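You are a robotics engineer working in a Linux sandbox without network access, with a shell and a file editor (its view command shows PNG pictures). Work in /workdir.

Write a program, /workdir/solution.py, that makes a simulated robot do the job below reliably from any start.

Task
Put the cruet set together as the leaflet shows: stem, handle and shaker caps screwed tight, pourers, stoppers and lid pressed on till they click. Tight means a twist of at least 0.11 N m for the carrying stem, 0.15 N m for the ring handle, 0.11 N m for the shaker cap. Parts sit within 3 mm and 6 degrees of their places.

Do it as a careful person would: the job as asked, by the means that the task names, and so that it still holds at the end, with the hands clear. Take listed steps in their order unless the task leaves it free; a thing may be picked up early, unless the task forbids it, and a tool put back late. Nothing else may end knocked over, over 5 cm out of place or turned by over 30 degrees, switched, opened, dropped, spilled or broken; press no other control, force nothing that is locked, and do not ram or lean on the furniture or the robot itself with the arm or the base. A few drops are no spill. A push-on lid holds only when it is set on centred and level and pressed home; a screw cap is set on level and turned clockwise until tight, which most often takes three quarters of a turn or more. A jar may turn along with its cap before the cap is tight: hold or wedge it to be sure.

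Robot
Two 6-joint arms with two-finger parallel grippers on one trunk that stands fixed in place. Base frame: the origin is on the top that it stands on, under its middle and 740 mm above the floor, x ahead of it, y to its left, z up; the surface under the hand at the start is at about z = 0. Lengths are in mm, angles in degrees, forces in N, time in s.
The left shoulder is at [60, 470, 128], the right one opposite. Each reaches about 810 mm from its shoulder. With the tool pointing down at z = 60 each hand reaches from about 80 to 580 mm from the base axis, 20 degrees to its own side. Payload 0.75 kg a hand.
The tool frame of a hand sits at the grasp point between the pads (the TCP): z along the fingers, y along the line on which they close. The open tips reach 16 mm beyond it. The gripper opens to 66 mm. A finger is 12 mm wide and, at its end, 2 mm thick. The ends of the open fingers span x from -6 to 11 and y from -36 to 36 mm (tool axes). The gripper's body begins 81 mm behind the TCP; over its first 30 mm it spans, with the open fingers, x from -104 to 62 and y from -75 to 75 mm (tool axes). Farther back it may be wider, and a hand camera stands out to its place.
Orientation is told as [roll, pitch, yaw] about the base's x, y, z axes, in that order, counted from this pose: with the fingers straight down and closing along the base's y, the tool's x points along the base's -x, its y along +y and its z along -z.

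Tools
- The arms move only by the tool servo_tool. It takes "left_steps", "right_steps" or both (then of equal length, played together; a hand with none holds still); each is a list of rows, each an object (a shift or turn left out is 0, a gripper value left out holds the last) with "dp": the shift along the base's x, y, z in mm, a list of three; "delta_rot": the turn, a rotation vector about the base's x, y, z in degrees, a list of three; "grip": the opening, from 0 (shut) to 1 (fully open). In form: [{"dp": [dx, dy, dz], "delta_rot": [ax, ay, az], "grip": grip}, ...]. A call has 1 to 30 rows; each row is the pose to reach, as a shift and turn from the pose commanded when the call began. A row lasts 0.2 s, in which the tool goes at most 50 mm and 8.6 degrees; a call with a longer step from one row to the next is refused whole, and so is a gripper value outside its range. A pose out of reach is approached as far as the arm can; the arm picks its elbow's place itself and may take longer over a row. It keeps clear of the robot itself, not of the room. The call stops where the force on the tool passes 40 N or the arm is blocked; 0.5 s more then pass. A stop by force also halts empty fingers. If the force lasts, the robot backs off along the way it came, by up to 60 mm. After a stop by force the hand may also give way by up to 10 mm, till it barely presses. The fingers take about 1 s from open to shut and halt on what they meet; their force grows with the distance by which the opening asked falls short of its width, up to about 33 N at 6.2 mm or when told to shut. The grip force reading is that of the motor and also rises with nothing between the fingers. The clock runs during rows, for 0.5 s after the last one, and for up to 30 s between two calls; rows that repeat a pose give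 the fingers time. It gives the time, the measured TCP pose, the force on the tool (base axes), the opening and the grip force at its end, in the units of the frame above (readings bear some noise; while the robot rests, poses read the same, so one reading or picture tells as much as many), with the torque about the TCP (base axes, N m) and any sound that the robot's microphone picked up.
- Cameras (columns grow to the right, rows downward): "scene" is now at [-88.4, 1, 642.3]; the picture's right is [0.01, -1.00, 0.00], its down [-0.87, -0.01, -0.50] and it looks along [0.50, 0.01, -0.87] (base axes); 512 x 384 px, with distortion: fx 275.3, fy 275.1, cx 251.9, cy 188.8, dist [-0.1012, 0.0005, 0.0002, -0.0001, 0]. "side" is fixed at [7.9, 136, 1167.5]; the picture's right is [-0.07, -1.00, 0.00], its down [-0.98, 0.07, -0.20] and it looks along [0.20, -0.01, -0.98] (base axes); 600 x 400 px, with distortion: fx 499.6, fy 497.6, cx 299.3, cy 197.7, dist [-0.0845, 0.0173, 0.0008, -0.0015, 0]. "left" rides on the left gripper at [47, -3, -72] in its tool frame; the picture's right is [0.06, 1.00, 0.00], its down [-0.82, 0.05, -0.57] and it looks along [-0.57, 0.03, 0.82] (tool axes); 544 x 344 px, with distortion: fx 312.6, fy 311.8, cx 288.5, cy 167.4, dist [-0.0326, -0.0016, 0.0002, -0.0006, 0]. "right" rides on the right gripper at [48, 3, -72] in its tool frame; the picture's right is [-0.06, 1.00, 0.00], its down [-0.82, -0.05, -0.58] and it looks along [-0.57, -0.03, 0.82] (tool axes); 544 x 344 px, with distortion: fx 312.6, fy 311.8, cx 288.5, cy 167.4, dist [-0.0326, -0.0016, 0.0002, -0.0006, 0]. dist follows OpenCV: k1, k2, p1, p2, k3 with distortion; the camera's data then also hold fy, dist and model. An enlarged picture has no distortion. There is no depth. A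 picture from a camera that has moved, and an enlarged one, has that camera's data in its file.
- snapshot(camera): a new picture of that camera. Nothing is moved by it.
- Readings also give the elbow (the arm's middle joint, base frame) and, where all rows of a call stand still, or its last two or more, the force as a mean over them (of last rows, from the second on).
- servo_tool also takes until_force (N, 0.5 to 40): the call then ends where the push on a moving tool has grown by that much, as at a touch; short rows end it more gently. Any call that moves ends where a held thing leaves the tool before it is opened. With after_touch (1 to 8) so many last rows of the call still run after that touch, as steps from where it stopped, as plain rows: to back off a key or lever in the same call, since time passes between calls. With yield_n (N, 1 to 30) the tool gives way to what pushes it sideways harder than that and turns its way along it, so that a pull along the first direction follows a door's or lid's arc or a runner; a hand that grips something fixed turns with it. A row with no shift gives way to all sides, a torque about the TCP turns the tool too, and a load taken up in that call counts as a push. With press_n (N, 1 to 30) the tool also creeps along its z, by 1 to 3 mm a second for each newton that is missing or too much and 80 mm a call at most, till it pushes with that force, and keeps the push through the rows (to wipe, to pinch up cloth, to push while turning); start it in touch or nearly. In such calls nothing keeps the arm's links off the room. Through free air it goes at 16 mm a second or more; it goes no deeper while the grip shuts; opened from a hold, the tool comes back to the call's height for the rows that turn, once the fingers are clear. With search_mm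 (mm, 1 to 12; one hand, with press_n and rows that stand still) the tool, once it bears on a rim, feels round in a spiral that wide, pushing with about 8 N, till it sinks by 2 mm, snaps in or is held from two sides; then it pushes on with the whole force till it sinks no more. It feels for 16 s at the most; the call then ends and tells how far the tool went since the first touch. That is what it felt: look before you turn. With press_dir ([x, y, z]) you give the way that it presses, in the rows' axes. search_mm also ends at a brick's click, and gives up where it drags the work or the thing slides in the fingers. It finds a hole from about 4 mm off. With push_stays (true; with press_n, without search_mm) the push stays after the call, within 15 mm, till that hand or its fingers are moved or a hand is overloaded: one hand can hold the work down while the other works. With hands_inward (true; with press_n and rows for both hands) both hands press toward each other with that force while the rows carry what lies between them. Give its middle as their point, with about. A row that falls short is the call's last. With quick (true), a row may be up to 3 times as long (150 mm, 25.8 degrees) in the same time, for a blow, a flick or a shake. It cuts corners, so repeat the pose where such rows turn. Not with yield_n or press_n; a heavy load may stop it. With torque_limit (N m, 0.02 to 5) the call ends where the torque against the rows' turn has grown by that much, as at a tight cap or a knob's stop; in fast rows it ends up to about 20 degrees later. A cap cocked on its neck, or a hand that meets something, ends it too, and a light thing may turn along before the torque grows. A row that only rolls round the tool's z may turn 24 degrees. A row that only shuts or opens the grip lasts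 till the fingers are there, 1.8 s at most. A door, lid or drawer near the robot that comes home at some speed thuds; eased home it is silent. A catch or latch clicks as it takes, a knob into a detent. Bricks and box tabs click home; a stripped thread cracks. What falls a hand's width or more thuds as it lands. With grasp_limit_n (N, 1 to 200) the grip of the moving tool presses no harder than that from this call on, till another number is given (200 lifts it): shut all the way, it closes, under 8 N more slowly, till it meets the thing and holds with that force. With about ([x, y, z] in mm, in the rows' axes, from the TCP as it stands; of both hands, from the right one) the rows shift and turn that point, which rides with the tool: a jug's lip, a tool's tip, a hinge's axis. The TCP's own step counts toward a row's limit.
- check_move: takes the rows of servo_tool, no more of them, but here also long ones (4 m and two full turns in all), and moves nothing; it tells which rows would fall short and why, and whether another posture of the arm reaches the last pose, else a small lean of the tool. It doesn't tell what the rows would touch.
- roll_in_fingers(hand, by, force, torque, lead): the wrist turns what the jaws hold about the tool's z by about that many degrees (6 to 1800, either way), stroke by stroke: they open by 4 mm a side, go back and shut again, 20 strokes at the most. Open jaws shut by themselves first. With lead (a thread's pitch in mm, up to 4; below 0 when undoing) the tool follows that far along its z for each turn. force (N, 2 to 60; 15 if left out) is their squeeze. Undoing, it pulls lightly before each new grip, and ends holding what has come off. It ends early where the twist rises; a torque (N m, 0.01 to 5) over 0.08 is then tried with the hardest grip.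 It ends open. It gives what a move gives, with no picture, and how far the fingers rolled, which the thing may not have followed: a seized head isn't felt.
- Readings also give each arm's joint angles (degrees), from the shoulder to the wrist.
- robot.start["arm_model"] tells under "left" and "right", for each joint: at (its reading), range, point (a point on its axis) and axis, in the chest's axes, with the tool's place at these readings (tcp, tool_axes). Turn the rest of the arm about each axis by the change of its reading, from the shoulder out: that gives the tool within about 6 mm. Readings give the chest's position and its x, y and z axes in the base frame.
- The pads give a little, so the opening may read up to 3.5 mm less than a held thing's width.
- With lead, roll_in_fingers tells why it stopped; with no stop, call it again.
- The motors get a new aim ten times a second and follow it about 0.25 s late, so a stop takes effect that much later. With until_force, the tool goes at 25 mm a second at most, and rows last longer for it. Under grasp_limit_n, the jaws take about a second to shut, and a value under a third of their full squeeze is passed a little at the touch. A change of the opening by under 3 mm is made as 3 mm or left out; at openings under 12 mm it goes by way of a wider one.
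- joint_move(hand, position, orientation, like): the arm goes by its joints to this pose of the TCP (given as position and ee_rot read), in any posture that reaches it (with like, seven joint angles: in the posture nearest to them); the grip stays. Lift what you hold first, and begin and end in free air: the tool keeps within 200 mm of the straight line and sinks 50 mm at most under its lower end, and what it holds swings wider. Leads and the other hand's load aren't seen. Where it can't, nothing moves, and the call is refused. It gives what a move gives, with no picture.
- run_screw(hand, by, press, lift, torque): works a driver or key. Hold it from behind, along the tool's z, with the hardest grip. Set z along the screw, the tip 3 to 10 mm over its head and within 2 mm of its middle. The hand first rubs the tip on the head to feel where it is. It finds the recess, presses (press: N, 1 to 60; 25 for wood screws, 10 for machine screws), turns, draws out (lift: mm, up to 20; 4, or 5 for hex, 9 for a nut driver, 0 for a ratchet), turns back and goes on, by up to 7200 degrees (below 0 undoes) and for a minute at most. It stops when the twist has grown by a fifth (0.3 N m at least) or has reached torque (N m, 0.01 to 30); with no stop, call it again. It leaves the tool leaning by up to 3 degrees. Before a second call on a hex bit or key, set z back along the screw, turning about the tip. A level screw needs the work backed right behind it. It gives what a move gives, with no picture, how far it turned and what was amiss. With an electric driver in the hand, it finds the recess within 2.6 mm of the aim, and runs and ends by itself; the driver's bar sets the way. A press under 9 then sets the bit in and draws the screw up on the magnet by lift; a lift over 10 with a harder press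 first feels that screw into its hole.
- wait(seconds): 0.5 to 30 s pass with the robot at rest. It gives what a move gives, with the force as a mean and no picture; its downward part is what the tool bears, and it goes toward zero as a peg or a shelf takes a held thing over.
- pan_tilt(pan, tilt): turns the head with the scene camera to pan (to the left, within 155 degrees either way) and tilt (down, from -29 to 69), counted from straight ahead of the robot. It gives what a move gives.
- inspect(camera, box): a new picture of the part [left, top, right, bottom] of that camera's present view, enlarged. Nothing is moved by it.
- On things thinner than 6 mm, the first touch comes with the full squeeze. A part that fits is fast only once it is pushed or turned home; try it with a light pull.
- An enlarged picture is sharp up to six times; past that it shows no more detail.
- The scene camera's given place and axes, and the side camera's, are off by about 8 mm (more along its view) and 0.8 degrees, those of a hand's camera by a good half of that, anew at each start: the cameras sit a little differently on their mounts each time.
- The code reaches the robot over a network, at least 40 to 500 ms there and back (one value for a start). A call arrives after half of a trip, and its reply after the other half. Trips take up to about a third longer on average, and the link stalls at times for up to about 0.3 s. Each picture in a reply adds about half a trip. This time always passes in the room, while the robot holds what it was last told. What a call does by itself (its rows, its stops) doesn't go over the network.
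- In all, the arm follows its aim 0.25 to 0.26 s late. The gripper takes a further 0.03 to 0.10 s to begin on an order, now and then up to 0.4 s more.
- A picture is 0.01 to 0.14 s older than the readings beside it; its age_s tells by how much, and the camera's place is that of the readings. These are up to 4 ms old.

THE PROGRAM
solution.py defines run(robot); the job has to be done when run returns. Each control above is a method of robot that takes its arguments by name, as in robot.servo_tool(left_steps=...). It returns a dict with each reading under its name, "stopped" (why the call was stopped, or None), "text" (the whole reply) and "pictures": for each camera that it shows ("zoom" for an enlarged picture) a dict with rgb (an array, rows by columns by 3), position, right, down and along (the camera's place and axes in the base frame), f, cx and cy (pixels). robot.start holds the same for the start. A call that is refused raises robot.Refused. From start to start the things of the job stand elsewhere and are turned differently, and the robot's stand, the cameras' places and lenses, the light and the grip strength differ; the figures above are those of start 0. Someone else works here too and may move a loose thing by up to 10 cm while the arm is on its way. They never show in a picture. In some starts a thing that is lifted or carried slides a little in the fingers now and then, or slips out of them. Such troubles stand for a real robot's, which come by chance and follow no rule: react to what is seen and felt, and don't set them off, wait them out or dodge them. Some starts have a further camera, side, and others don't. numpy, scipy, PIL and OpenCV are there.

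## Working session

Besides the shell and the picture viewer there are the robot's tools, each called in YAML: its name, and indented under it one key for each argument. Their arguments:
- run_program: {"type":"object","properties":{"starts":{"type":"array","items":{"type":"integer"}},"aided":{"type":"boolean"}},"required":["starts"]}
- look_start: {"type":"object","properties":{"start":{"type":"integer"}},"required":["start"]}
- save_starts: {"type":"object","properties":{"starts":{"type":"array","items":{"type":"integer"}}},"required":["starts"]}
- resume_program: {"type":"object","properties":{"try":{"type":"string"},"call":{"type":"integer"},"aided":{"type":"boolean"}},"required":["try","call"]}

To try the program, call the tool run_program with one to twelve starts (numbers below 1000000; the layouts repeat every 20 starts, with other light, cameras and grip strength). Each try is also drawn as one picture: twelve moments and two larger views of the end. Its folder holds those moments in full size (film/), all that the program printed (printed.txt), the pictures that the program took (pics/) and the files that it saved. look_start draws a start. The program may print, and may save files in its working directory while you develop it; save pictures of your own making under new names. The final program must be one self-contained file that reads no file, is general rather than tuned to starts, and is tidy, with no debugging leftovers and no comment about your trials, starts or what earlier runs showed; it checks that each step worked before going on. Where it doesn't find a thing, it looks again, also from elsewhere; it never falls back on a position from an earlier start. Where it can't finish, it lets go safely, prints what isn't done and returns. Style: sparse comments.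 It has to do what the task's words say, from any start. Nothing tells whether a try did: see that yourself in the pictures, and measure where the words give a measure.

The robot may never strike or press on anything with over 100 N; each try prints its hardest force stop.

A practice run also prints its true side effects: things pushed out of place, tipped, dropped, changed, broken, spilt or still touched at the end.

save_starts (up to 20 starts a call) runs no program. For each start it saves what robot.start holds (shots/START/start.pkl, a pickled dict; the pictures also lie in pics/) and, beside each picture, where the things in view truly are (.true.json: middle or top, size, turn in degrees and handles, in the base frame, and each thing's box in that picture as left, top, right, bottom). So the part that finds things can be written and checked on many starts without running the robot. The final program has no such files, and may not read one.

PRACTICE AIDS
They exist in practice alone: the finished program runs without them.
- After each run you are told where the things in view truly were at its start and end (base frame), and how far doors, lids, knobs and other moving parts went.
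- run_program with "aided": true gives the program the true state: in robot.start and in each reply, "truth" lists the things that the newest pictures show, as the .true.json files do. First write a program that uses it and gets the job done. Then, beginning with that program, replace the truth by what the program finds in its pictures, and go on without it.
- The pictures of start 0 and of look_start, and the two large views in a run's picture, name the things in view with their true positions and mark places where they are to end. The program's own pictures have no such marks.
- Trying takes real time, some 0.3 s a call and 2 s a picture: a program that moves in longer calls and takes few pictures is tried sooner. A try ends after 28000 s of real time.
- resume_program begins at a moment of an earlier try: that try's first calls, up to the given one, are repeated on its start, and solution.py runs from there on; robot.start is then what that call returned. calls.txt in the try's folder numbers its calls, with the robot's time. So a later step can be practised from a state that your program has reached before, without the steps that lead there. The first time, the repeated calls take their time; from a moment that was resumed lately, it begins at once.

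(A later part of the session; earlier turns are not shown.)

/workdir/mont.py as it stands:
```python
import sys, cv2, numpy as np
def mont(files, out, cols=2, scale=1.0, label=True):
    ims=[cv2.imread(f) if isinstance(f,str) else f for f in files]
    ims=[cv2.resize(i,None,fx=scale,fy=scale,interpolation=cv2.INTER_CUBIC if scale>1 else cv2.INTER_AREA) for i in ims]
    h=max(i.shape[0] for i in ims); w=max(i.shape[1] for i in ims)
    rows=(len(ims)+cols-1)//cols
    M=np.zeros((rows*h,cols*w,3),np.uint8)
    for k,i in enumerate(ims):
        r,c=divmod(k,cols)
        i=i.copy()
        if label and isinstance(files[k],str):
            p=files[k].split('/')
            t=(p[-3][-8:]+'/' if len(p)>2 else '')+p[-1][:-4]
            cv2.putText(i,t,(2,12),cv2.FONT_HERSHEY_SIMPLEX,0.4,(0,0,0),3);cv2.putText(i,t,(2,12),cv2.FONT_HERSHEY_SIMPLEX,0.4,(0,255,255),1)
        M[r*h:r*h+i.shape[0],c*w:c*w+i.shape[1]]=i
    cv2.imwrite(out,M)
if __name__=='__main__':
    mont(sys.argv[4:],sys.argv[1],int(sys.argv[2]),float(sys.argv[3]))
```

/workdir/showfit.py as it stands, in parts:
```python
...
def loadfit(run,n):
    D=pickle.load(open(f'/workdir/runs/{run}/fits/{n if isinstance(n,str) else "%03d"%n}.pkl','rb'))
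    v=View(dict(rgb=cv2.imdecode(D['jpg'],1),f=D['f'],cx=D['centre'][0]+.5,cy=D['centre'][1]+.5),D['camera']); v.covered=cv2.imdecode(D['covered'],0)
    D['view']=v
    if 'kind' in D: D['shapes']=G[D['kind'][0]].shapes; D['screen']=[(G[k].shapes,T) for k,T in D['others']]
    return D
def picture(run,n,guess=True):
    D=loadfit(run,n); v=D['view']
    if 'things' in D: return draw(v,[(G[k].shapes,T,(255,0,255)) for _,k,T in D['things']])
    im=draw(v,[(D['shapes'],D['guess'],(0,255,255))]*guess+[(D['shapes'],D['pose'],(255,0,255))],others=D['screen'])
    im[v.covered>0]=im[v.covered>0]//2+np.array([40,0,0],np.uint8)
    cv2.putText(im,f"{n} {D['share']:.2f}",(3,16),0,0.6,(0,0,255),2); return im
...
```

```bash
cd /workdir && cat src/fit.py; cat showfit.py; cat summ.py
```

```text
# ---------------------------------------------------------------- shapes

class Lathe:
    """Solid of revolution; the outline runs from the bottom up as (radius, height, crisp edge)."""

    def __init__(self, outline, rings=(), at=(0.0, 0.0)):
        self.r, self.z, self.crisp = np.array(outline, float).T
        self.rings, self.at = rings, np.array([*at, 0.0])
        self.rising = self.z + 1e-6 * np.arange(len(self.z))

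    def inside(self, p, margin):
        p = p - self.at
        z = p[..., 2]
        return ((z > self.z[0] - margin) & (z < self.z[-1] + margin)
                & (np.hypot(p[..., 0], p[..., 1]) < np.interp(z, self.rising, self.r) + margin))

    def contour(self, eye, step):
        eye = eye - self.at
        r, z = np.r_[0, self.r, 0], np.r_[self.z[0], self.z, self.z[-1]]
        dr, dz = np.diff(r), np.diff(z)
        rho, facing = max(np.hypot(eye[0], eye[1]), 1e-6), np.arctan2(eye[1], eye[0])
        out = [circle(rr, zz, step) for rr, zz in self.rings]
        for i in range(1, len(r) - 1):
            P, D = circle(r[i], z[i], step)
            toward = (P[:, :2] @ eye[:2]) / r[i] - r[i]
            below, above = (dz[k] * toward - dr[k] * (eye[2] - z[i]) > 0 for k in (i - 1, i))
            keep = (below | above) if self.crisp[i - 1] else (below ^ above)
            out.append((P[keep], D[keep]))
            c = (r[i] - dr[i] / dz[i] * (z[i] - eye[2])) / rho if dz[i] > 1e-6 else 2
            if abs(c) < 1:
                for a in facing + np.array([-1, 1]) * np.arccos(c):
                    u = np.array([np.cos(a), np.sin(a), 0])
                    out.append(line(u * r[i] + Z * z[i], u * r[i + 1] + Z * z[i + 1], step))
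        P, D = join(out)
        return P + self.at, D


class Slab:
    """Upright box with rounded corners."""

    def __init__(self, half_x, half_y, corner, low, high, lines=()):
        self.half, self.corner, self.low, self.high = np.array([half_x, half_y]), corner, low, high
        self.lines = lines

    def inside(self, p, margin):
        over = np.maximum(np.abs(p[..., :2]) - (self.half - self.corner), 0)
        return ((p[..., 2] > self.low - margin) & (p[..., 2] < self.high + margin)
                & (np.hypot(over[..., 0], over[..., 1]) < self.corner + margin))

    def contour(self, eye, step):
        out = [make(step) for make in self.lines]
        for z in (self.low, self.high):
            P, D = rectangle(*self.half, z, step, trim=self.corner)
            seen = (np.cross(D, Z) * (eye - P)).sum(1) > 0
            keep = seen | ((eye[2] > z) == (z == self.high))
            out.append((P[keep], D[keep]))
        posts = np.array([[1, 1], [-1, 1], [-1, -1], [1, -1]]) * (self.half - self.corner)
        ahead = unit(-eye[:2])
        across = np.array([-ahead[1], ahead[0]])
        if np.any(np.abs(eye[:2]) > self.half):
            for s in (-1, 1):
                rel = posts - eye[:2]
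                k = np.argmax(np.arctan2(s * rel @ across, rel @ ahead))
                c = posts[k] + s * self.corner * unit([-rel[k, 1], rel[k, 0]])
                out.append(line(np.r_[c, self.low + 1], np.r_[c, self.high - 1], step))
        return join(out)


class Hoop:
    """Torus that stands in the x-z plane."""

    def __init__(self, radius, tube, height):
        self.radius, self.tube, self.height = radius, tube, height

    def inside(self, p, margin):
        return np.hypot(np.hypot(p[..., 0], p[..., 2] - self.height) - self.radius, p[..., 1]) < self.tube + margin

    def contour(self, eye, step):
        C, D = (v[:, [0, 2, 1]] for v in circle(self.radius, 0, step))
        C = C + Z * self.height
        n = np.cross(D, C - eye)
        size = np.linalg.norm(n, axis=1)
        keep = size > 0.35 * np.linalg.norm(C - eye, axis=1)
        n = (self.tube * n / size[:, None])[keep]
        return np.r_[C[keep] + n, C[keep] - n], np.r_[D[keep], D[keep]]


def circle(r, z, step, at=(0.0, 0.0)):
    a = np.linspace(0, 2 * np.pi, max(8, int(2 * np.pi * r / step)), endpoint=False)
    c, s = np.cos(a), np.sin(a)
    return np.column_stack([at[0] + r * c, at[1] + r * s, z + 0 * a]), np.column_stack([-s, c, 0 * a])


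def line(a, b, step):
    n = max(1, int(round(np.linalg.norm(b - a) / step)))
    return a + np.outer((np.arange(n) + 0.5) / n, b - a), np.tile(unit(b - a), (n, 1))


def rectangle(hx, hy, z, step, at=(0.0, 0.0), trim=1.5):
    c = np.array([[hx, hy, z], [-hx, hy, z], [-hx, -hy, z], [hx, -hy, z]]) + [*at, 0]
    return join([line(a + trim * unit(b - a), b - trim * unit(b - a), step) for a, b in zip(c, np.roll(c, -1, 0))])


def join(pieces):
    return np.concatenate([p for p, _ in pieces]), np.concatenate([d for _, d in pieces])


MARCH = np.array([1, 2, 3.5, 5, 7, 10, 13, 17, 21, 26, 32, 39, 47, 56, 66, 78, 92, 108, 126])


def hidden(shapes, P, eye, margin):
    rays = eye - P
    rays /= np.linalg.norm(rays, axis=1)[:, None]
    pts = P[:, None] + MARCH[None, :, None] * rays[:, None]
    return np.any([s.inside(pts, margin).any(1) for s in shapes], axis=0)


def outline(shapes, eye, step):
    """Edge points and their directions, as seen from an eye in the thing's own frame."""
    P, D = join([s.contour(eye, step) for s in shapes])
    keep = ~hidden(shapes, P, eye, -0.25)
    return P[keep], D[keep]


# ---------------------------------------------------------------- pictures and edge fitting

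class View:
    """An undistorted picture with its camera frame and a mask of what the fingers cover."""

    def __init__(self, picture, camera):
        self.rgb = picture['rgb']
        self.f, self.centre = picture['f'], np.array([picture['cx'], picture['cy']]) - 0.5
        self.size = np.array(self.rgb.shape[1::-1])
        self.camera = camera
        self.smooth = cv2.GaussianBlur(self.rgb.astype(np.float32), (0, 0), 0.8)
        self.covered = np.zeros(self.rgb.shape[:2], np.uint8)

    def pixel(self, pts):
        """Pixels of points given in the camera's frame."""
        return self.f * pts[..., :2] / np.maximum(pts[..., 2:], 1.0) + self.centre

    def project(self, pts):
        return self.pixel(apply(inv(self.camera), pts))

    def ray(self, uv):
        return self.camera[:3, :3] @ np.r_[(np.asarray(uv) - self.centre) / self.f, 1]

    def on_level(self, uv, z):
        d = self.ray(uv)
        return self.camera[:3, 3] + d * (z - self.camera[2, 3]) / d[2]

    def clear(self, uv, border=3):
        ok = np.all((uv > border) & (uv < self.size - 1 - border), axis=-1)
        i = np.clip(uv, 0, self.size - 1).astype(int)
        return ok & (self.covered[i[..., 1], i[..., 0]] == 0)

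    def sample(self, uv, image=None):
        image = self.smooth if image is None else image
        flat = uv.reshape(-1, uv.shape[-2], 2).astype(np.float32)
        out = cv2.remap(image, flat, None, cv2.INTER_LINEAR, borderMode=cv2.BORDER_REPLICATE)
        return out.reshape(uv.shape[:-1] + image.shape[2:])

    def edges(self, shapes, T, others=(), spacing=5.0):
        """Visible edge points of a thing at pose T: own coordinates, pixels and picture normals."""
        M = inv(self.camera) @ T
        P, D = outline(shapes, inv(M)[:3, 3], max(0.5, spacing * max(M[2, 3], 60) / self.f))
        uv = self.pixel(apply(M, P))
        along = self.pixel(apply(M, P + 0.2 * D)) - uv
        size = np.linalg.norm(along, axis=1)
        keep = self.clear(uv) & (size > 0.03 * self.f / max(M[2, 3], 60)) & (apply(M, P)[:, 2] > 20)
        for other, U in others:
            if keep.any():
                back = inv(U)
                keep[keep] = ~hidden(other, apply(back @ T, P[keep]), apply(back, self.camera[:3, 3]), 1.2)
        along = along[keep] / size[keep, None]
        return P[keep], uv[keep], np.column_stack([-along[:, 1], along[:, 0]])

    def profiles(self, uv, normal, reach):
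        """Edge strength along each normal, from -reach to reach pixels."""
        steps = np.arange(-reach - 1, reach + 2.0)
        along = np.column_stack([normal[:, 1], -normal[:, 0]])
        line_pts = uv[:, None] + steps[None, :, None] * normal[:, None]
        colour = sum(self.sample(line_pts + k * along[:, None]) for k in (-1.5, 0, 1.5)) / 3
        strength = np.linalg.norm(colour[:, 2:] - colour[:, :-2], axis=2) / 2
        return strength * self.clear(line_pts[:, 1:-1], 1)

    def match(self, uv, normal, reach):
        """Offset of the likeliest edge along each normal, and how far it can be trusted."""
        g = self.profiles(uv, normal, reach + 1)
        mid = g[:, 1:-1]
        offsets = np.arange(-reach, reach + 1.0)
        peak = (mid >= g[:, :-2]) & (mid > g[:, 2:])
        merit = peak * mid / (mid + 10) * np.exp(-0.5 * (offsets / (0.6 * reach)) ** 2)
        k, rows = merit.argmax(1), np.arange(len(g))
        a, b, c = g[rows, k], g[rows, k + 1], g[rows, k + 2]
        fine = 0.5 * (a - c) / np.minimum(a - 2 * b + c, -1e-6)
        return offsets[k] + np.clip(fine, -0.5, 0.5), (merit[rows, k] > 0) * b * b / (b * b + 25)

    def best_shift(self, uv, normal, reach):
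        """The shift in the picture that puts the most edge under the given edge points."""
        stride = max(1.0, reach / 22)
        blur = cv2.GaussianBlur(self.smooth, (0, 0), 0.6 * stride)
        gx, gy = (cv2.Sobel(blur, cv2.CV_32F, *d) / 8 * stride ** 0.5 for d in ((1, 0), (0, 1)))
        free = (self.covered == 0).astype(np.float32)
        tensor = np.dstack([(gx * gx).sum(2), 2 * (gx * gy).sum(2), (gy * gy).sum(2)]) * free[..., None]
        every = max(1, len(uv) // 160)
        uv, normal = uv[::every], normal[::every]
        grid = np.arange(-reach, reach + 0.1, stride)
        shifts = np.stack(np.meshgrid(grid, grid), -1).reshape(-1, 2)
        t = self.sample(uv[None] + shifts[:, None], tensor)
        across = (t * np.column_stack([normal[:, 0] ** 2, normal[:, 0] * normal[:, 1], normal[:, 1] ** 2])).sum(2)
        total = t[..., 0] + t[..., 2]
        score = (np.maximum(across, 0) ** 2 / (total + 1e-3) / (total + 16)).mean(1)
        return shifts[np.argmax(score - 0.04 * (shifts ** 2).sum(1) / reach ** 2)]


class Fit:
    """A fitted pose, with the share of edge points that were found and their number."""

    def __init__(self, pose, share, count, information=None):
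        self.pose, self.share, self.count, self.information = pose, share, count, information


def belief(shift, rotation, axes=np.eye(3), pivot=np.zeros(3)):
    """Information matrix of a pose known to so many mm and degrees along given axes, about a pivot."""
    sigma = np.r_[np.broadcast_to(shift, 3), np.broadcast_to(rotation, 3)]
    lever = np.eye(6)
    lever[:3, 3:] = np.radians(np.cross(np.eye(3), pivot)).T
    A = np.kron(np.eye(2), axes.T) @ lever
    return A.T @ np.diag(1.0 / sigma ** 2) @ A


def pixel_rates(view, T, P):
    """Pixels per mm of shift and per degree of turn of a thing, for each of its points."""
    arm = P @ T[:3, :3].T
    c = apply(inv(view.camera), arm + T[:3, 3])
    d = np.zeros((len(P), 2, 3))
    d[:, 0, 0] = d[:, 1, 1] = view.f / c[:, 2]
    d[:, :, 2] = -view.f * c[:, :2] / c[:, 2:] ** 2
    d = d @ view.camera[:3, :3].T
    return np.concatenate([d, np.radians(np.cross(arm[:, None], d))], axis=2)


def refine(views, shapes, guess, prior, others=(), search=0.0, start=None):
    """Fits a thing's pose to the edges in the views; search is how many mm the guess may be off."""
    T = guess if start is None else start
    main = views[0]
    if search:
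        P, uv, normal = main.edges(shapes, T, others)
        if len(P) < 12:
            return Fit(T, 0.0, 0)
        depth = apply(inv(main.camera) @ T, P)[:, 2].mean()
        shift = main.best_shift(uv, normal, max(4.0, search * main.f / depth))
        J = pixel_rates(main, T, P).mean(0)
        T = step_pose(T, np.linalg.solve(4 * J.T @ J + prior, 4 * J.T @ shift))
    share = count = 0
    H = np.zeros((6, 6))
    for reach in (12, 8, 5, 3, 3):
        found = []
        for view in views:
            P, uv, normal = view.edges(shapes, T, others)
            if len(P):
                offset, trust = view.match(uv, normal, reach)
                found.append((view, P, uv + offset[:, None] * normal, normal, trust))
        count = sum(len(f[1]) for f in found)
        if count < 12:
            return Fit(T, 0.0, count)
        trust = np.concatenate([f[4] for f in found])
        for width in (0.6 * reach, 0.35 * reach, 0.25 * reach):
            J = np.concatenate([(pixel_rates(v, T, P) * n[..., None]).sum(1) for v, P, _, n, _ in found])
            miss = np.concatenate([((aim - v.project(apply(T, P))) * n).sum(1) for v, P, aim, n, _ in found])
            w = trust / (1 + (miss / width) ** 2) ** 2 * min(0.5, 60.0 / count)
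            H = J.T @ (J * w[:, None])
            T = step_pose(T, np.linalg.solve(H + prior, J.T @ (w * miss) - prior @ pose_gap(T, guess)))
        share = float(np.mean(trust * np.exp(-0.5 * (miss / 1.2) ** 2)))
    return Fit(T, share, count, H)
"""python3 showfit.py RUN out cols scale n1 n2 ... : draws saved fits (yellow guess, magenta fit)"""
from dev import *
G=load_src('kin','fit','model'); globals().update(G)
def loadfit(run,n):
    D=pickle.load(open(f'/workdir/runs/{run}/fits/{n if isinstance(n,str) else "%03d"%n}.pkl','rb'))
    v=View(dict(rgb=cv2.imdecode(D['jpg'],1),f=D['f'],cx=D['centre'][0]+.5,cy=D['centre'][1]+.5),D['camera']); v.covered=cv2.imdecode(D['covered'],0)
    D['view']=v
    if 'kind' in D: D['shapes']=G[D['kind'][0]].shapes; D['screen']=[(G[k].shapes,T) for k,T in D['others']]
    return D
def picture(run,n,guess=True):
    D=loadfit(run,n); v=D['view']
    if 'things' in D: return draw(v,[(G[k].shapes,T,(255,0,255)) for _,k,T in D['things']])
    im=draw(v,[(D['shapes'],D['guess'],(0,255,255))]*guess+[(D['shapes'],D['pose'],(255,0,255))],others=D['screen'])
    im[v.covered>0]=im[v.covered>0]//2+np.array([40,0,0],np.uint8)
    cv2.putText(im,f"{n} {D['share']:.2f}",(3,16),0,0.6,(0,0,255),2); return im
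if __name__=='__main__':
    run,out,cols,scale=sys.argv[1:5]; ims=[]
    for n in sys.argv[5:]:
        if ':' in n: run,n=n.split(':')
        ims.append(picture(run,int(n) if n.isdigit() else n))
    mont(ims,out,int(cols),float(scale))
import sys, re, glob
for d in sorted(glob.glob(f'/workdir/runs/{sys.argv[1]}_start*')):
    out=[]
    for l in open(d+'/trace.txt'):
        w=l.split()
        if l.startswith('CHECKPOINT'): out.append(f'\n  ' if len(out) and w[1] in ('salt_shaker',) else ''); out.append(f"| {''.join(x[:2] for x in w[1].split('_')) if '_' in w[1] else w[1]}@{w[3]}")
        elif l.startswith('CHOOSE'): m=re.search(r'(left|right) (\S+) (\S+) (\S+)',l); out.append(f"{m[1][0].upper()}{m[4]}{'' if l.strip().endswith('False') else '>'}")
        elif 'seated' in l[:12]: out.append('p'+w[w.index('pecks')+1])
        elif l.startswith('SETBACK'): out.append('!['+' '.join(w[2:])[:38]+']')
        elif l.startswith('TIGHT'): out.append('T'+'/'.join(w[1:]))
        elif l.startswith('END'): out.append(f'END {float(w[2]):.0f}s')
        elif l.startswith('Traceback'): out.append('CRASH')
    print(d.split('_')[-1], ' '.join(o for o in out if o))
```

```bash
cd /workdir && python3 summ.py 024 | cut -c1-900; ls runs | tail -30; cat dev.py | head -60
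```

```text
start181 | stem@50 L10 p2 T1490/13/34 | oicr@169 L10 p1 | vicr@202 R10 p1 | oipo@236 L0 p2 | vipo@291 R63 p1 | oist@337 L75 L81 p3 | vist@401 R69 p2 
   | sash@454 L15 p1 | pesh@485 R15 p1 | saca@519 L5 p1 T548/11/46 | peca@601 R10 p1 T560/13/57 | pot@678 L15 p2 | lid@720 R5 p2 | ring@772 R10 p1 T1469/16/42 END 1616s
start183 | stem@47 L0 p4 T1514/13/31 | oicr@190 L10 p5 | vicr@258 R10 p1 | oipo@290 L5 p1 | vipo@338 R75 p3 | oist@409 L75 p1 | vist@457 R69 R75 p3 
   | sash@523 L20 p1 | pesh@558 R5 p1 | saca@591 L5 p1 T554/11/34 | peca@672 R10 p1 T560/12/36 | pot@772 L5 p7 | lid@849 R5 p1 | ring@898 R5 p2 T1466/14/43 END 1772s
start184 | stem@50 L15 p1 T1538/10/32 | oicr@172 L10 p1 | vicr@207 R10 p2 | oipo@246 L90> R69 p1 | vipo@313 R0 p2 | oist@369 L5 p1 | vist@413 R0 p2 
   | sash@469 L15 p1 | pesh@502 R15 p1 | saca@534 L63 L100> L15 p2 T560/9/31 | peca@650 R10 p1 T560/9/44 | pot@729 L15 p2 | lid@768 R5 p1 | ring@813 ![arm can bring the ring to its place] ![arm can bring the ring to its place] ![arm can bring the ring to its place] ![arm can bring the ring to its place] ![arm can bring the ring to its place] ![arm can bring the ring to its place] ![arm can bring the ring to its place] END 1354s
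start185 | stem@50 L5 p2 T1484/10/29 | oicr@166 L10 p1 | vicr@199 R25 p2 | oipo@242 L0 p2 | vipo@297 R10 p1 | oist@345 L81 p7 | vist@447 R69 p3 
   | sash@513 L35 ![salt shaker is not where it was seen] L30 p1 | pesh@554 R15 p1 | saca@588 L10 p5 T548/9/42 | peca@706 R0 p1 T542/11/34 | pot@785 R20 p2 | lid@827 R5 p1 | ring@872 R10 p1 T1466/12/38 END 1693s
start186 | stem@50 L15 p1 T1484/11/31 | oicr@156 L10 p1 | vicr@189 R10 p1 | oipo@223 L5 p1 | vipo@268 R0 p1 | oist@315 L5 p1 | vist@363 R81 p2 
   | sash@420 L15 ![salt shaker has slipped out of the fin] ![arm can bring the salt shaker to its p] ![arm can bring the salt shaker to its p] ![arm can bring the salt shaker to its p] ![arm can bring the salt shaker to its p] ![arm can bring the salt shaker to its p] ![arm can bring the salt shaker to its p] END 668s
start187 | stem@48 L15 p1 T1460/13/36 | oicr@153 L10 ![oil cruet is not where it was seen] L110> ![oil cruet is not where it was seen] ![oil cruet is not to be found] L20 ![oil cruet is not where it was seen] ![oil cruet is not to be found] L20 p1 | vicr@333 R20 p1 | oipo@364 L69 p5 | vipo@443 R69 p1 | oist@492 L81 p5 | vist@568 R87 p2 
   | sash@623 L15 p1 | pesh@654 R15 p1 | saca@687 L110> L5 p1 T566/13/41 | peca@791 R5 p1 T552/14/35 | pot@887 L15 p1 | lid@919 R5 p1 | ring@962 R10 p1 T1478/15/42 END 1780s
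start189 | stem@50 L0 p4 T1478/10/32 | oicr@182 L10 ![oil cruet is not where it was seen] ![oil cruet is not to be found] L25 p2 | vicr@290 R10 p1 | oipo@320 L0 p8 | vipo@435 R69 p4 | oist@510 L75 p4 | vist@585 R10 p2 
   | sash@638 L15> R15 p2 | pesh@698 R15 p1 | saca@731 L0 p3 T548/12/57 | peca@830 R0 p5 T554/12/48 | pot@939 L5 p3 | lid@986 R5 p1 | ring@1020 R15 ![stem is not where it was seen] p5 T1466/12/39 END 1997s
start190 | stem@50 L5 p2 T1478/10/36 | oicr@164 L10 p4 | vicr@222 R10 p3 | oipo@272 L5 p2 | vipo@326 R90> R69 p1 | oist@394 L81 ![oil stopper is not where it was seen] L69 p12 | vist@536 R75 p2 
   | sash@593 L15 p1 | pesh@626 R0 p2 | saca@667 L57 L5 ![left arm was stopped on its way] L5 p1 T560/13/55 | peca@779 R5 p2 T548/10/53 | pot@875 L10 p1 | lid@910 R5 p1 | ring@960 R5 p8 T1464/12/38 END 1737s
start194 | stem@50 L10 p1 T1466/13/35 | oicr@156 L10 p1 | vicr@188 R10 p1 | oipo@221 L81 p1 | vipo@268 R100> R63 p1 | oist@333 L87 p8 | vist@438 R69 p1 
   | sash@486 L30 p1 | pesh@521 R20 p2 | saca@561 L10 p2 T548/11/62 | peca@666 R0 p1 T548/13/43 | pot@754 R20 p1 | lid@789 R5 p1 | ring@831 R20 p2 T1460/12/38 END 1522s
start196 | stem@50 L10 p1 T1490/13/30 | oicr@154 L10 p1 | vicr@187 R10 p1 | oipo@222 L69 p1 | vipo@267 R0 p1 | oist@312 L87 ![fingers do not get down to the oil sto] L87 ![fingers do not get down to the oil sto] L87 ![fingers do not get down to the oil sto] L87 ![fingers do not get down to the oil sto] L75 ![fingers do not get down to the oil sto] L93 ![fingers do not get down to the oil sto] L81 ![fingers do not get down to the oil sto] END 816s
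start198 | stem@50 L5 p1 T1496/15/36 | oicr@153 L10 p1 | vicr@185 R20 p1 | oipo@216 L69 p1 | vipo@265 R69 p1 | oist@312 L75 p1 | vist@358 R69 p2 
   | sash@411 L35 p1 | pesh@445 R15 p2 | saca@484 L0 ![salt cap is not where it was seen] L0 p1 T560/13/41 | peca@572 R0 p1 T554/15/43 | pot@655 L5 p1 | lid@686 R5 p1 | ring@730 R15 p1 T1490/14/39 END 1648s
start199 | stem@50 L15 p3 T1484/12/34 | oicr@170 L10 p1 | vicr@205 R10 p1 | oipo@236 L5 p1 | vipo@285 R0 p8 | oist@395 L10 p1 | vist@440 R69 R100> L69 p7 
   | sash@565 L15 p1 | pesh@596 R15 p5 | saca@658 L10 p1 T548/12/52 | peca@744 R10 p2 T548/13/55 | pot@831 L15 p2 | lid@871 R5 ![lid is not where it was seen] R5 p1 | ring@928 R5 p1 T1460/13/39 END 1716s
019_start127
019_start128
019_start129
019_start130
019_start131
019_start132
020_start140
020_start142
020_start153
020_start155
021_start0
021_start1
022_start0
022_start2
023_start160
023_start162
023_start173
023_start175
024_start181
024_start183
024_start184
024_start185
024_start186
024_start187
024_start189
024_start190
024_start194
024_start196
024_start198
024_start199
import pickle, json, os, sys
from mont import mont
def load_src(*names):
    code=''.join(open(f'/workdir/src/{n}.py').read() for n in names)
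    g={}
    exec(compile(code,'src','exec'),g)
    return g
import cv2, numpy as np
np.set_printoptions(precision=2,suppress=True,linewidth=200)
def ld(path):
    L=pickle.load(open(path,'rb'))
    for p in L:
        if 'rgb' in p: p['rgb']=cv2.imdecode(p['rgb'],1)
    return L
def camframe(p):
    T=np.eye(4); R=np.column_stack([p['right'],p['down'],p['along']]); u,_,vt=np.linalg.svd(R); T[:3,:3]=u@vt; T[:3,3]=p['position']; return T
def draw(view,items,scale=1,others=(),img=None):
    im=cv2.resize(view.rgb[...,::-1],None,fx=scale,fy=scale,interpolation=cv2.INTER_CUBIC).copy() if img is None else img
    for shapes,T,col in items:
        P,uv,n=view.edges(shapes,T,others)
        for u in uv:
            cv2.circle(im,tuple(np.round(((u+0.5)*scale-0.5)*16).astype(int)),14,col,-1,cv2.LINE_AA,4)
    return im
def truth(s):
    T={}
    for cam in ('scene','side','left','right'):
        f=f'/workdir/shots/{s}/pics/000_{cam}.true.json'
        if os.path.exists(f):
            for t in json.load(open(f))['things']:
                if 'size' in t: T[(t['name'],str(t['centre']))]=t
    return list(T.values())
```

```bash
cd /workdir && grep -v '^#' runs/024_start187/trace.txt | grep -v settle | awk '/CHECKPOINT oil_cruet/,/CHECKPOINT vinegar_cruet/' | cut -c1-230 | head -70
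```

```text
CHECKPOINT oil_cruet call 153 t 288.9
   survey block 0.9
   survey tray 0.91
   survey tray 0.6
   survey oilcr=0.49 oilpo=0.56 oilst=0.82 vincr=0.76 vinpo=0.75 vinst=0.87 potpo=0.62 pepsh=0.68 lidli=0.87 stest=0.72 rinri=0.85 salca=0.63 pepca=0.78 salsh=0.65
   survey cup 0.9 [ -2.4 -62.4   4. ]
   survey cup 0.7 [ 31.9 -25.1   3.9]
SURVEY call 160 t 294.8 cpu 1.6 unknown [] off [('oil cruet', '<oil cruet 355,248 z4-109 y-100 t0 err [13.4 11.  -4.6]>'), ('salt cap', '<salt cap 190,231 z4-19 y-100 t0 err [-11.7  -5.6   8.1]>')]
CHOOSE oil cruet left 0.5 0.5 10 [ 365.2  257.2   53.9 -150.     0.    10. ] False
   fit 25 OIL call 163 share 0.26 n 357 moved [-7.8 -9.4 -0.5 -0.2  0.2  0.1] at [360.6 249.7  -0.5]
SETBACK the oil cruet is not where it was seen
   survey block 0.9
   survey tray 0.91
   survey tray 0.6
   survey oilcr=0.00 oilpo=0.75 oilst=0.82 vincr=0.77 vinpo=0.76 vinst=0.88 potpo=0.62 pepsh=0.68 lidli=0.86 stest=0.72 rinri=0.85 salca=0.63 pepca=0.79 salsh=0.65
   seek oil cruet 0.33 (array([398.7, 275.2,  -0. ]), array([-0.,  0.,  1.])) <oil cruet 355,248 z4-109 y-100 t0 err [43.7 27.3 -4.5]>
   seek oil cruet 0.46 (array([334.1, 242.9,  27.7]), array([ 0.9,  0.5, -0. ])) <oil cruet 355,248 z4-109 y-100 t0 err [ 25.9  18.6 -29.3]>
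   survey cup 0.87 [ -2.4 -62.4   4. ]
   survey cup 0.7 [ 30.5 -23.6   3.9]
SURVEY call 170 t 311.8 cpu 2.0 unknown [] off [('oil cruet', '<oil cruet 355,248 z4-109 y-100 t0 err [ 25.9  18.6 -29.3]>'), ('salt cap', '<salt cap 190,231 z4-19 y-100 t0 err [-11.7  -5.3   8.1]>')]
CHOOSE oil cruet left 16.4 82.8 110 [ 366.5  259.3   38.9 -153.2    0.    20. ] (array([150.1, -96.9,  27.7]), array([ 0.6, -0.8,  0. ]))
   options [(0.27, 29), (0.26, 27), (0.23, 48), (0.23, 10), (0.21, 76), (0.21, 38)]
   fit 26 OIL call 172 share 0.27 n 213 moved [ 1.   7.7 -1.8  0.6 -1.  -2.7] at [335.8 249.1  26. ]
SETBACK the oil cruet is not where it was seen
   survey block 0.9
   survey tray 0.92
   survey tray 0.6
   survey oilcr=0.00 oilpo=0.77 oilst=0.82 vincr=0.77 vinpo=0.76 vinst=0.88 potpo=0.63 pepsh=0.69 lidli=0.87 stest=0.73 rinri=0.85 salca=0.66 pepca=0.77 salsh=0.63
   seek oil cruet 0.33 (array([398.8, 275.3,  -0. ]), array([-0.,  0.,  1.])) <oil cruet 355,248 z4-109 y-100 t0 err [43.8 27.3 -4.5]>
   seek oil cruet 0.39 (array([364.5, 241.1,  27.8]), array([0.6, 0.8, 0. ])) <oil cruet 355,248 z4-109 y-100 t0 err [ 39.9  36.  -29.2]>
   survey cup 0.87 [ -0.8 -62.4   4. ]
   survey cup 0.69 [ 30.7 -23.6   3.9]
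SURVEY call 179 t 333.2 cpu 1.9 unknown ['oil cruet'] off [('salt cap', '<salt cap 190,231 z4-19 y-100 t0 err [-11.8  -5.3   8.1]>')]
   seek oil cruet 0.56 (array([359.3, 249.5,   0. ]), array([0., 0., 1.])) <oil cruet 355,248 z4-109 y-100 t0 err [ 4.3  1.6 -4.5]>
   seek oil cruet 0.28 (array([369.7, 243.8,  -0. ]), array([-0., -0.,  1.])) <oil cruet 355,248 z4-109 y-100 t0 err [14.7 -4.3 -4.5]>
   seek oil cruet 0.0 False 
   seek oil cruet 0.0 False 
   seek oil cruet 0.0 False 
   seek oil cruet 0.0 False 
   seek oil cruet 0.0 False 
   seek oil cruet 0.0 False 
   seek oil cruet 0.0 False 
   seek oil cruet 0.0 False 
   seek oil cruet 0.0 False 
   seek oil cruet 0.0 False 
   seek oil cruet 0.0 False 
   seek oil cruet 0.0 False 
   seek oil cruet 0.0 False 
   seek oil cruet 0.0 False 
   seek oil cruet 0.0 False 
   seek oil cruet 0.0 False 
   seek oil cruet 0.0 False 
   seek oil cruet 0.0 False 
   seek oil cruet 0.0 False 
   seek oil cruet 0.0 False 
   seek oil cruet 0.0 False 
   seek oil cruet 0.0 False 
   seek oil cruet 0.25 (array([361.3, 244.9,  -0.1]), array([0., 0., 1.])) <oil cruet 355,248 z4-109 y-100 t0 err [ 6.4 -3.  -4.6]>
   seek oil cruet 0.25 (array([361.3, 244.9,  -0.1]), array([0., 0., 1.])) <oil cruet 355,248 z4-109 y-100 t0 err [ 6.4 -3.  -4.6]>
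   seek oil cruet 0.0 False 
   seek oil cruet 0.0 False 
   seek oil cruet 0.0 False 
   seek oil cruet 0.0 False 
   seek oil cruet 0.0 False 
   seek oil cruet 0.0 False 
   seek oil cruet 0.0 False 
   seek oil cruet 0.0 False 
   seek oil cruet 0.0 False 
   seek oil cruet 0.0 False 
SETBACK the oil cruet is not to be found
```

```bash
cd /workdir && cat > tmp/x.py <<'EOF'
from showfit import *
import glob
a=picture('024_start187','s0160'); print(a.shape)
D=loadfit('024_start187','s0160'); 
raw=D['view'].rgb[...,::-1]
cv2.imwrite('tmp/a.png',np.vstack([cv2.resize(raw[:450,100:700],None,fx=2,fy=2,interpolation=cv2.INTER_CUBIC),cv2.resize(a[:450,100:700],None,fx=2,fy=2,interpolation=cv2.INTER_CUBIC)]))
EOF
python3 - < tmp/x.py; python3 showfit.py 024_start187 tmp/b.png 2 1.3 25 26
```

```text
(646, 1196, 3)
```

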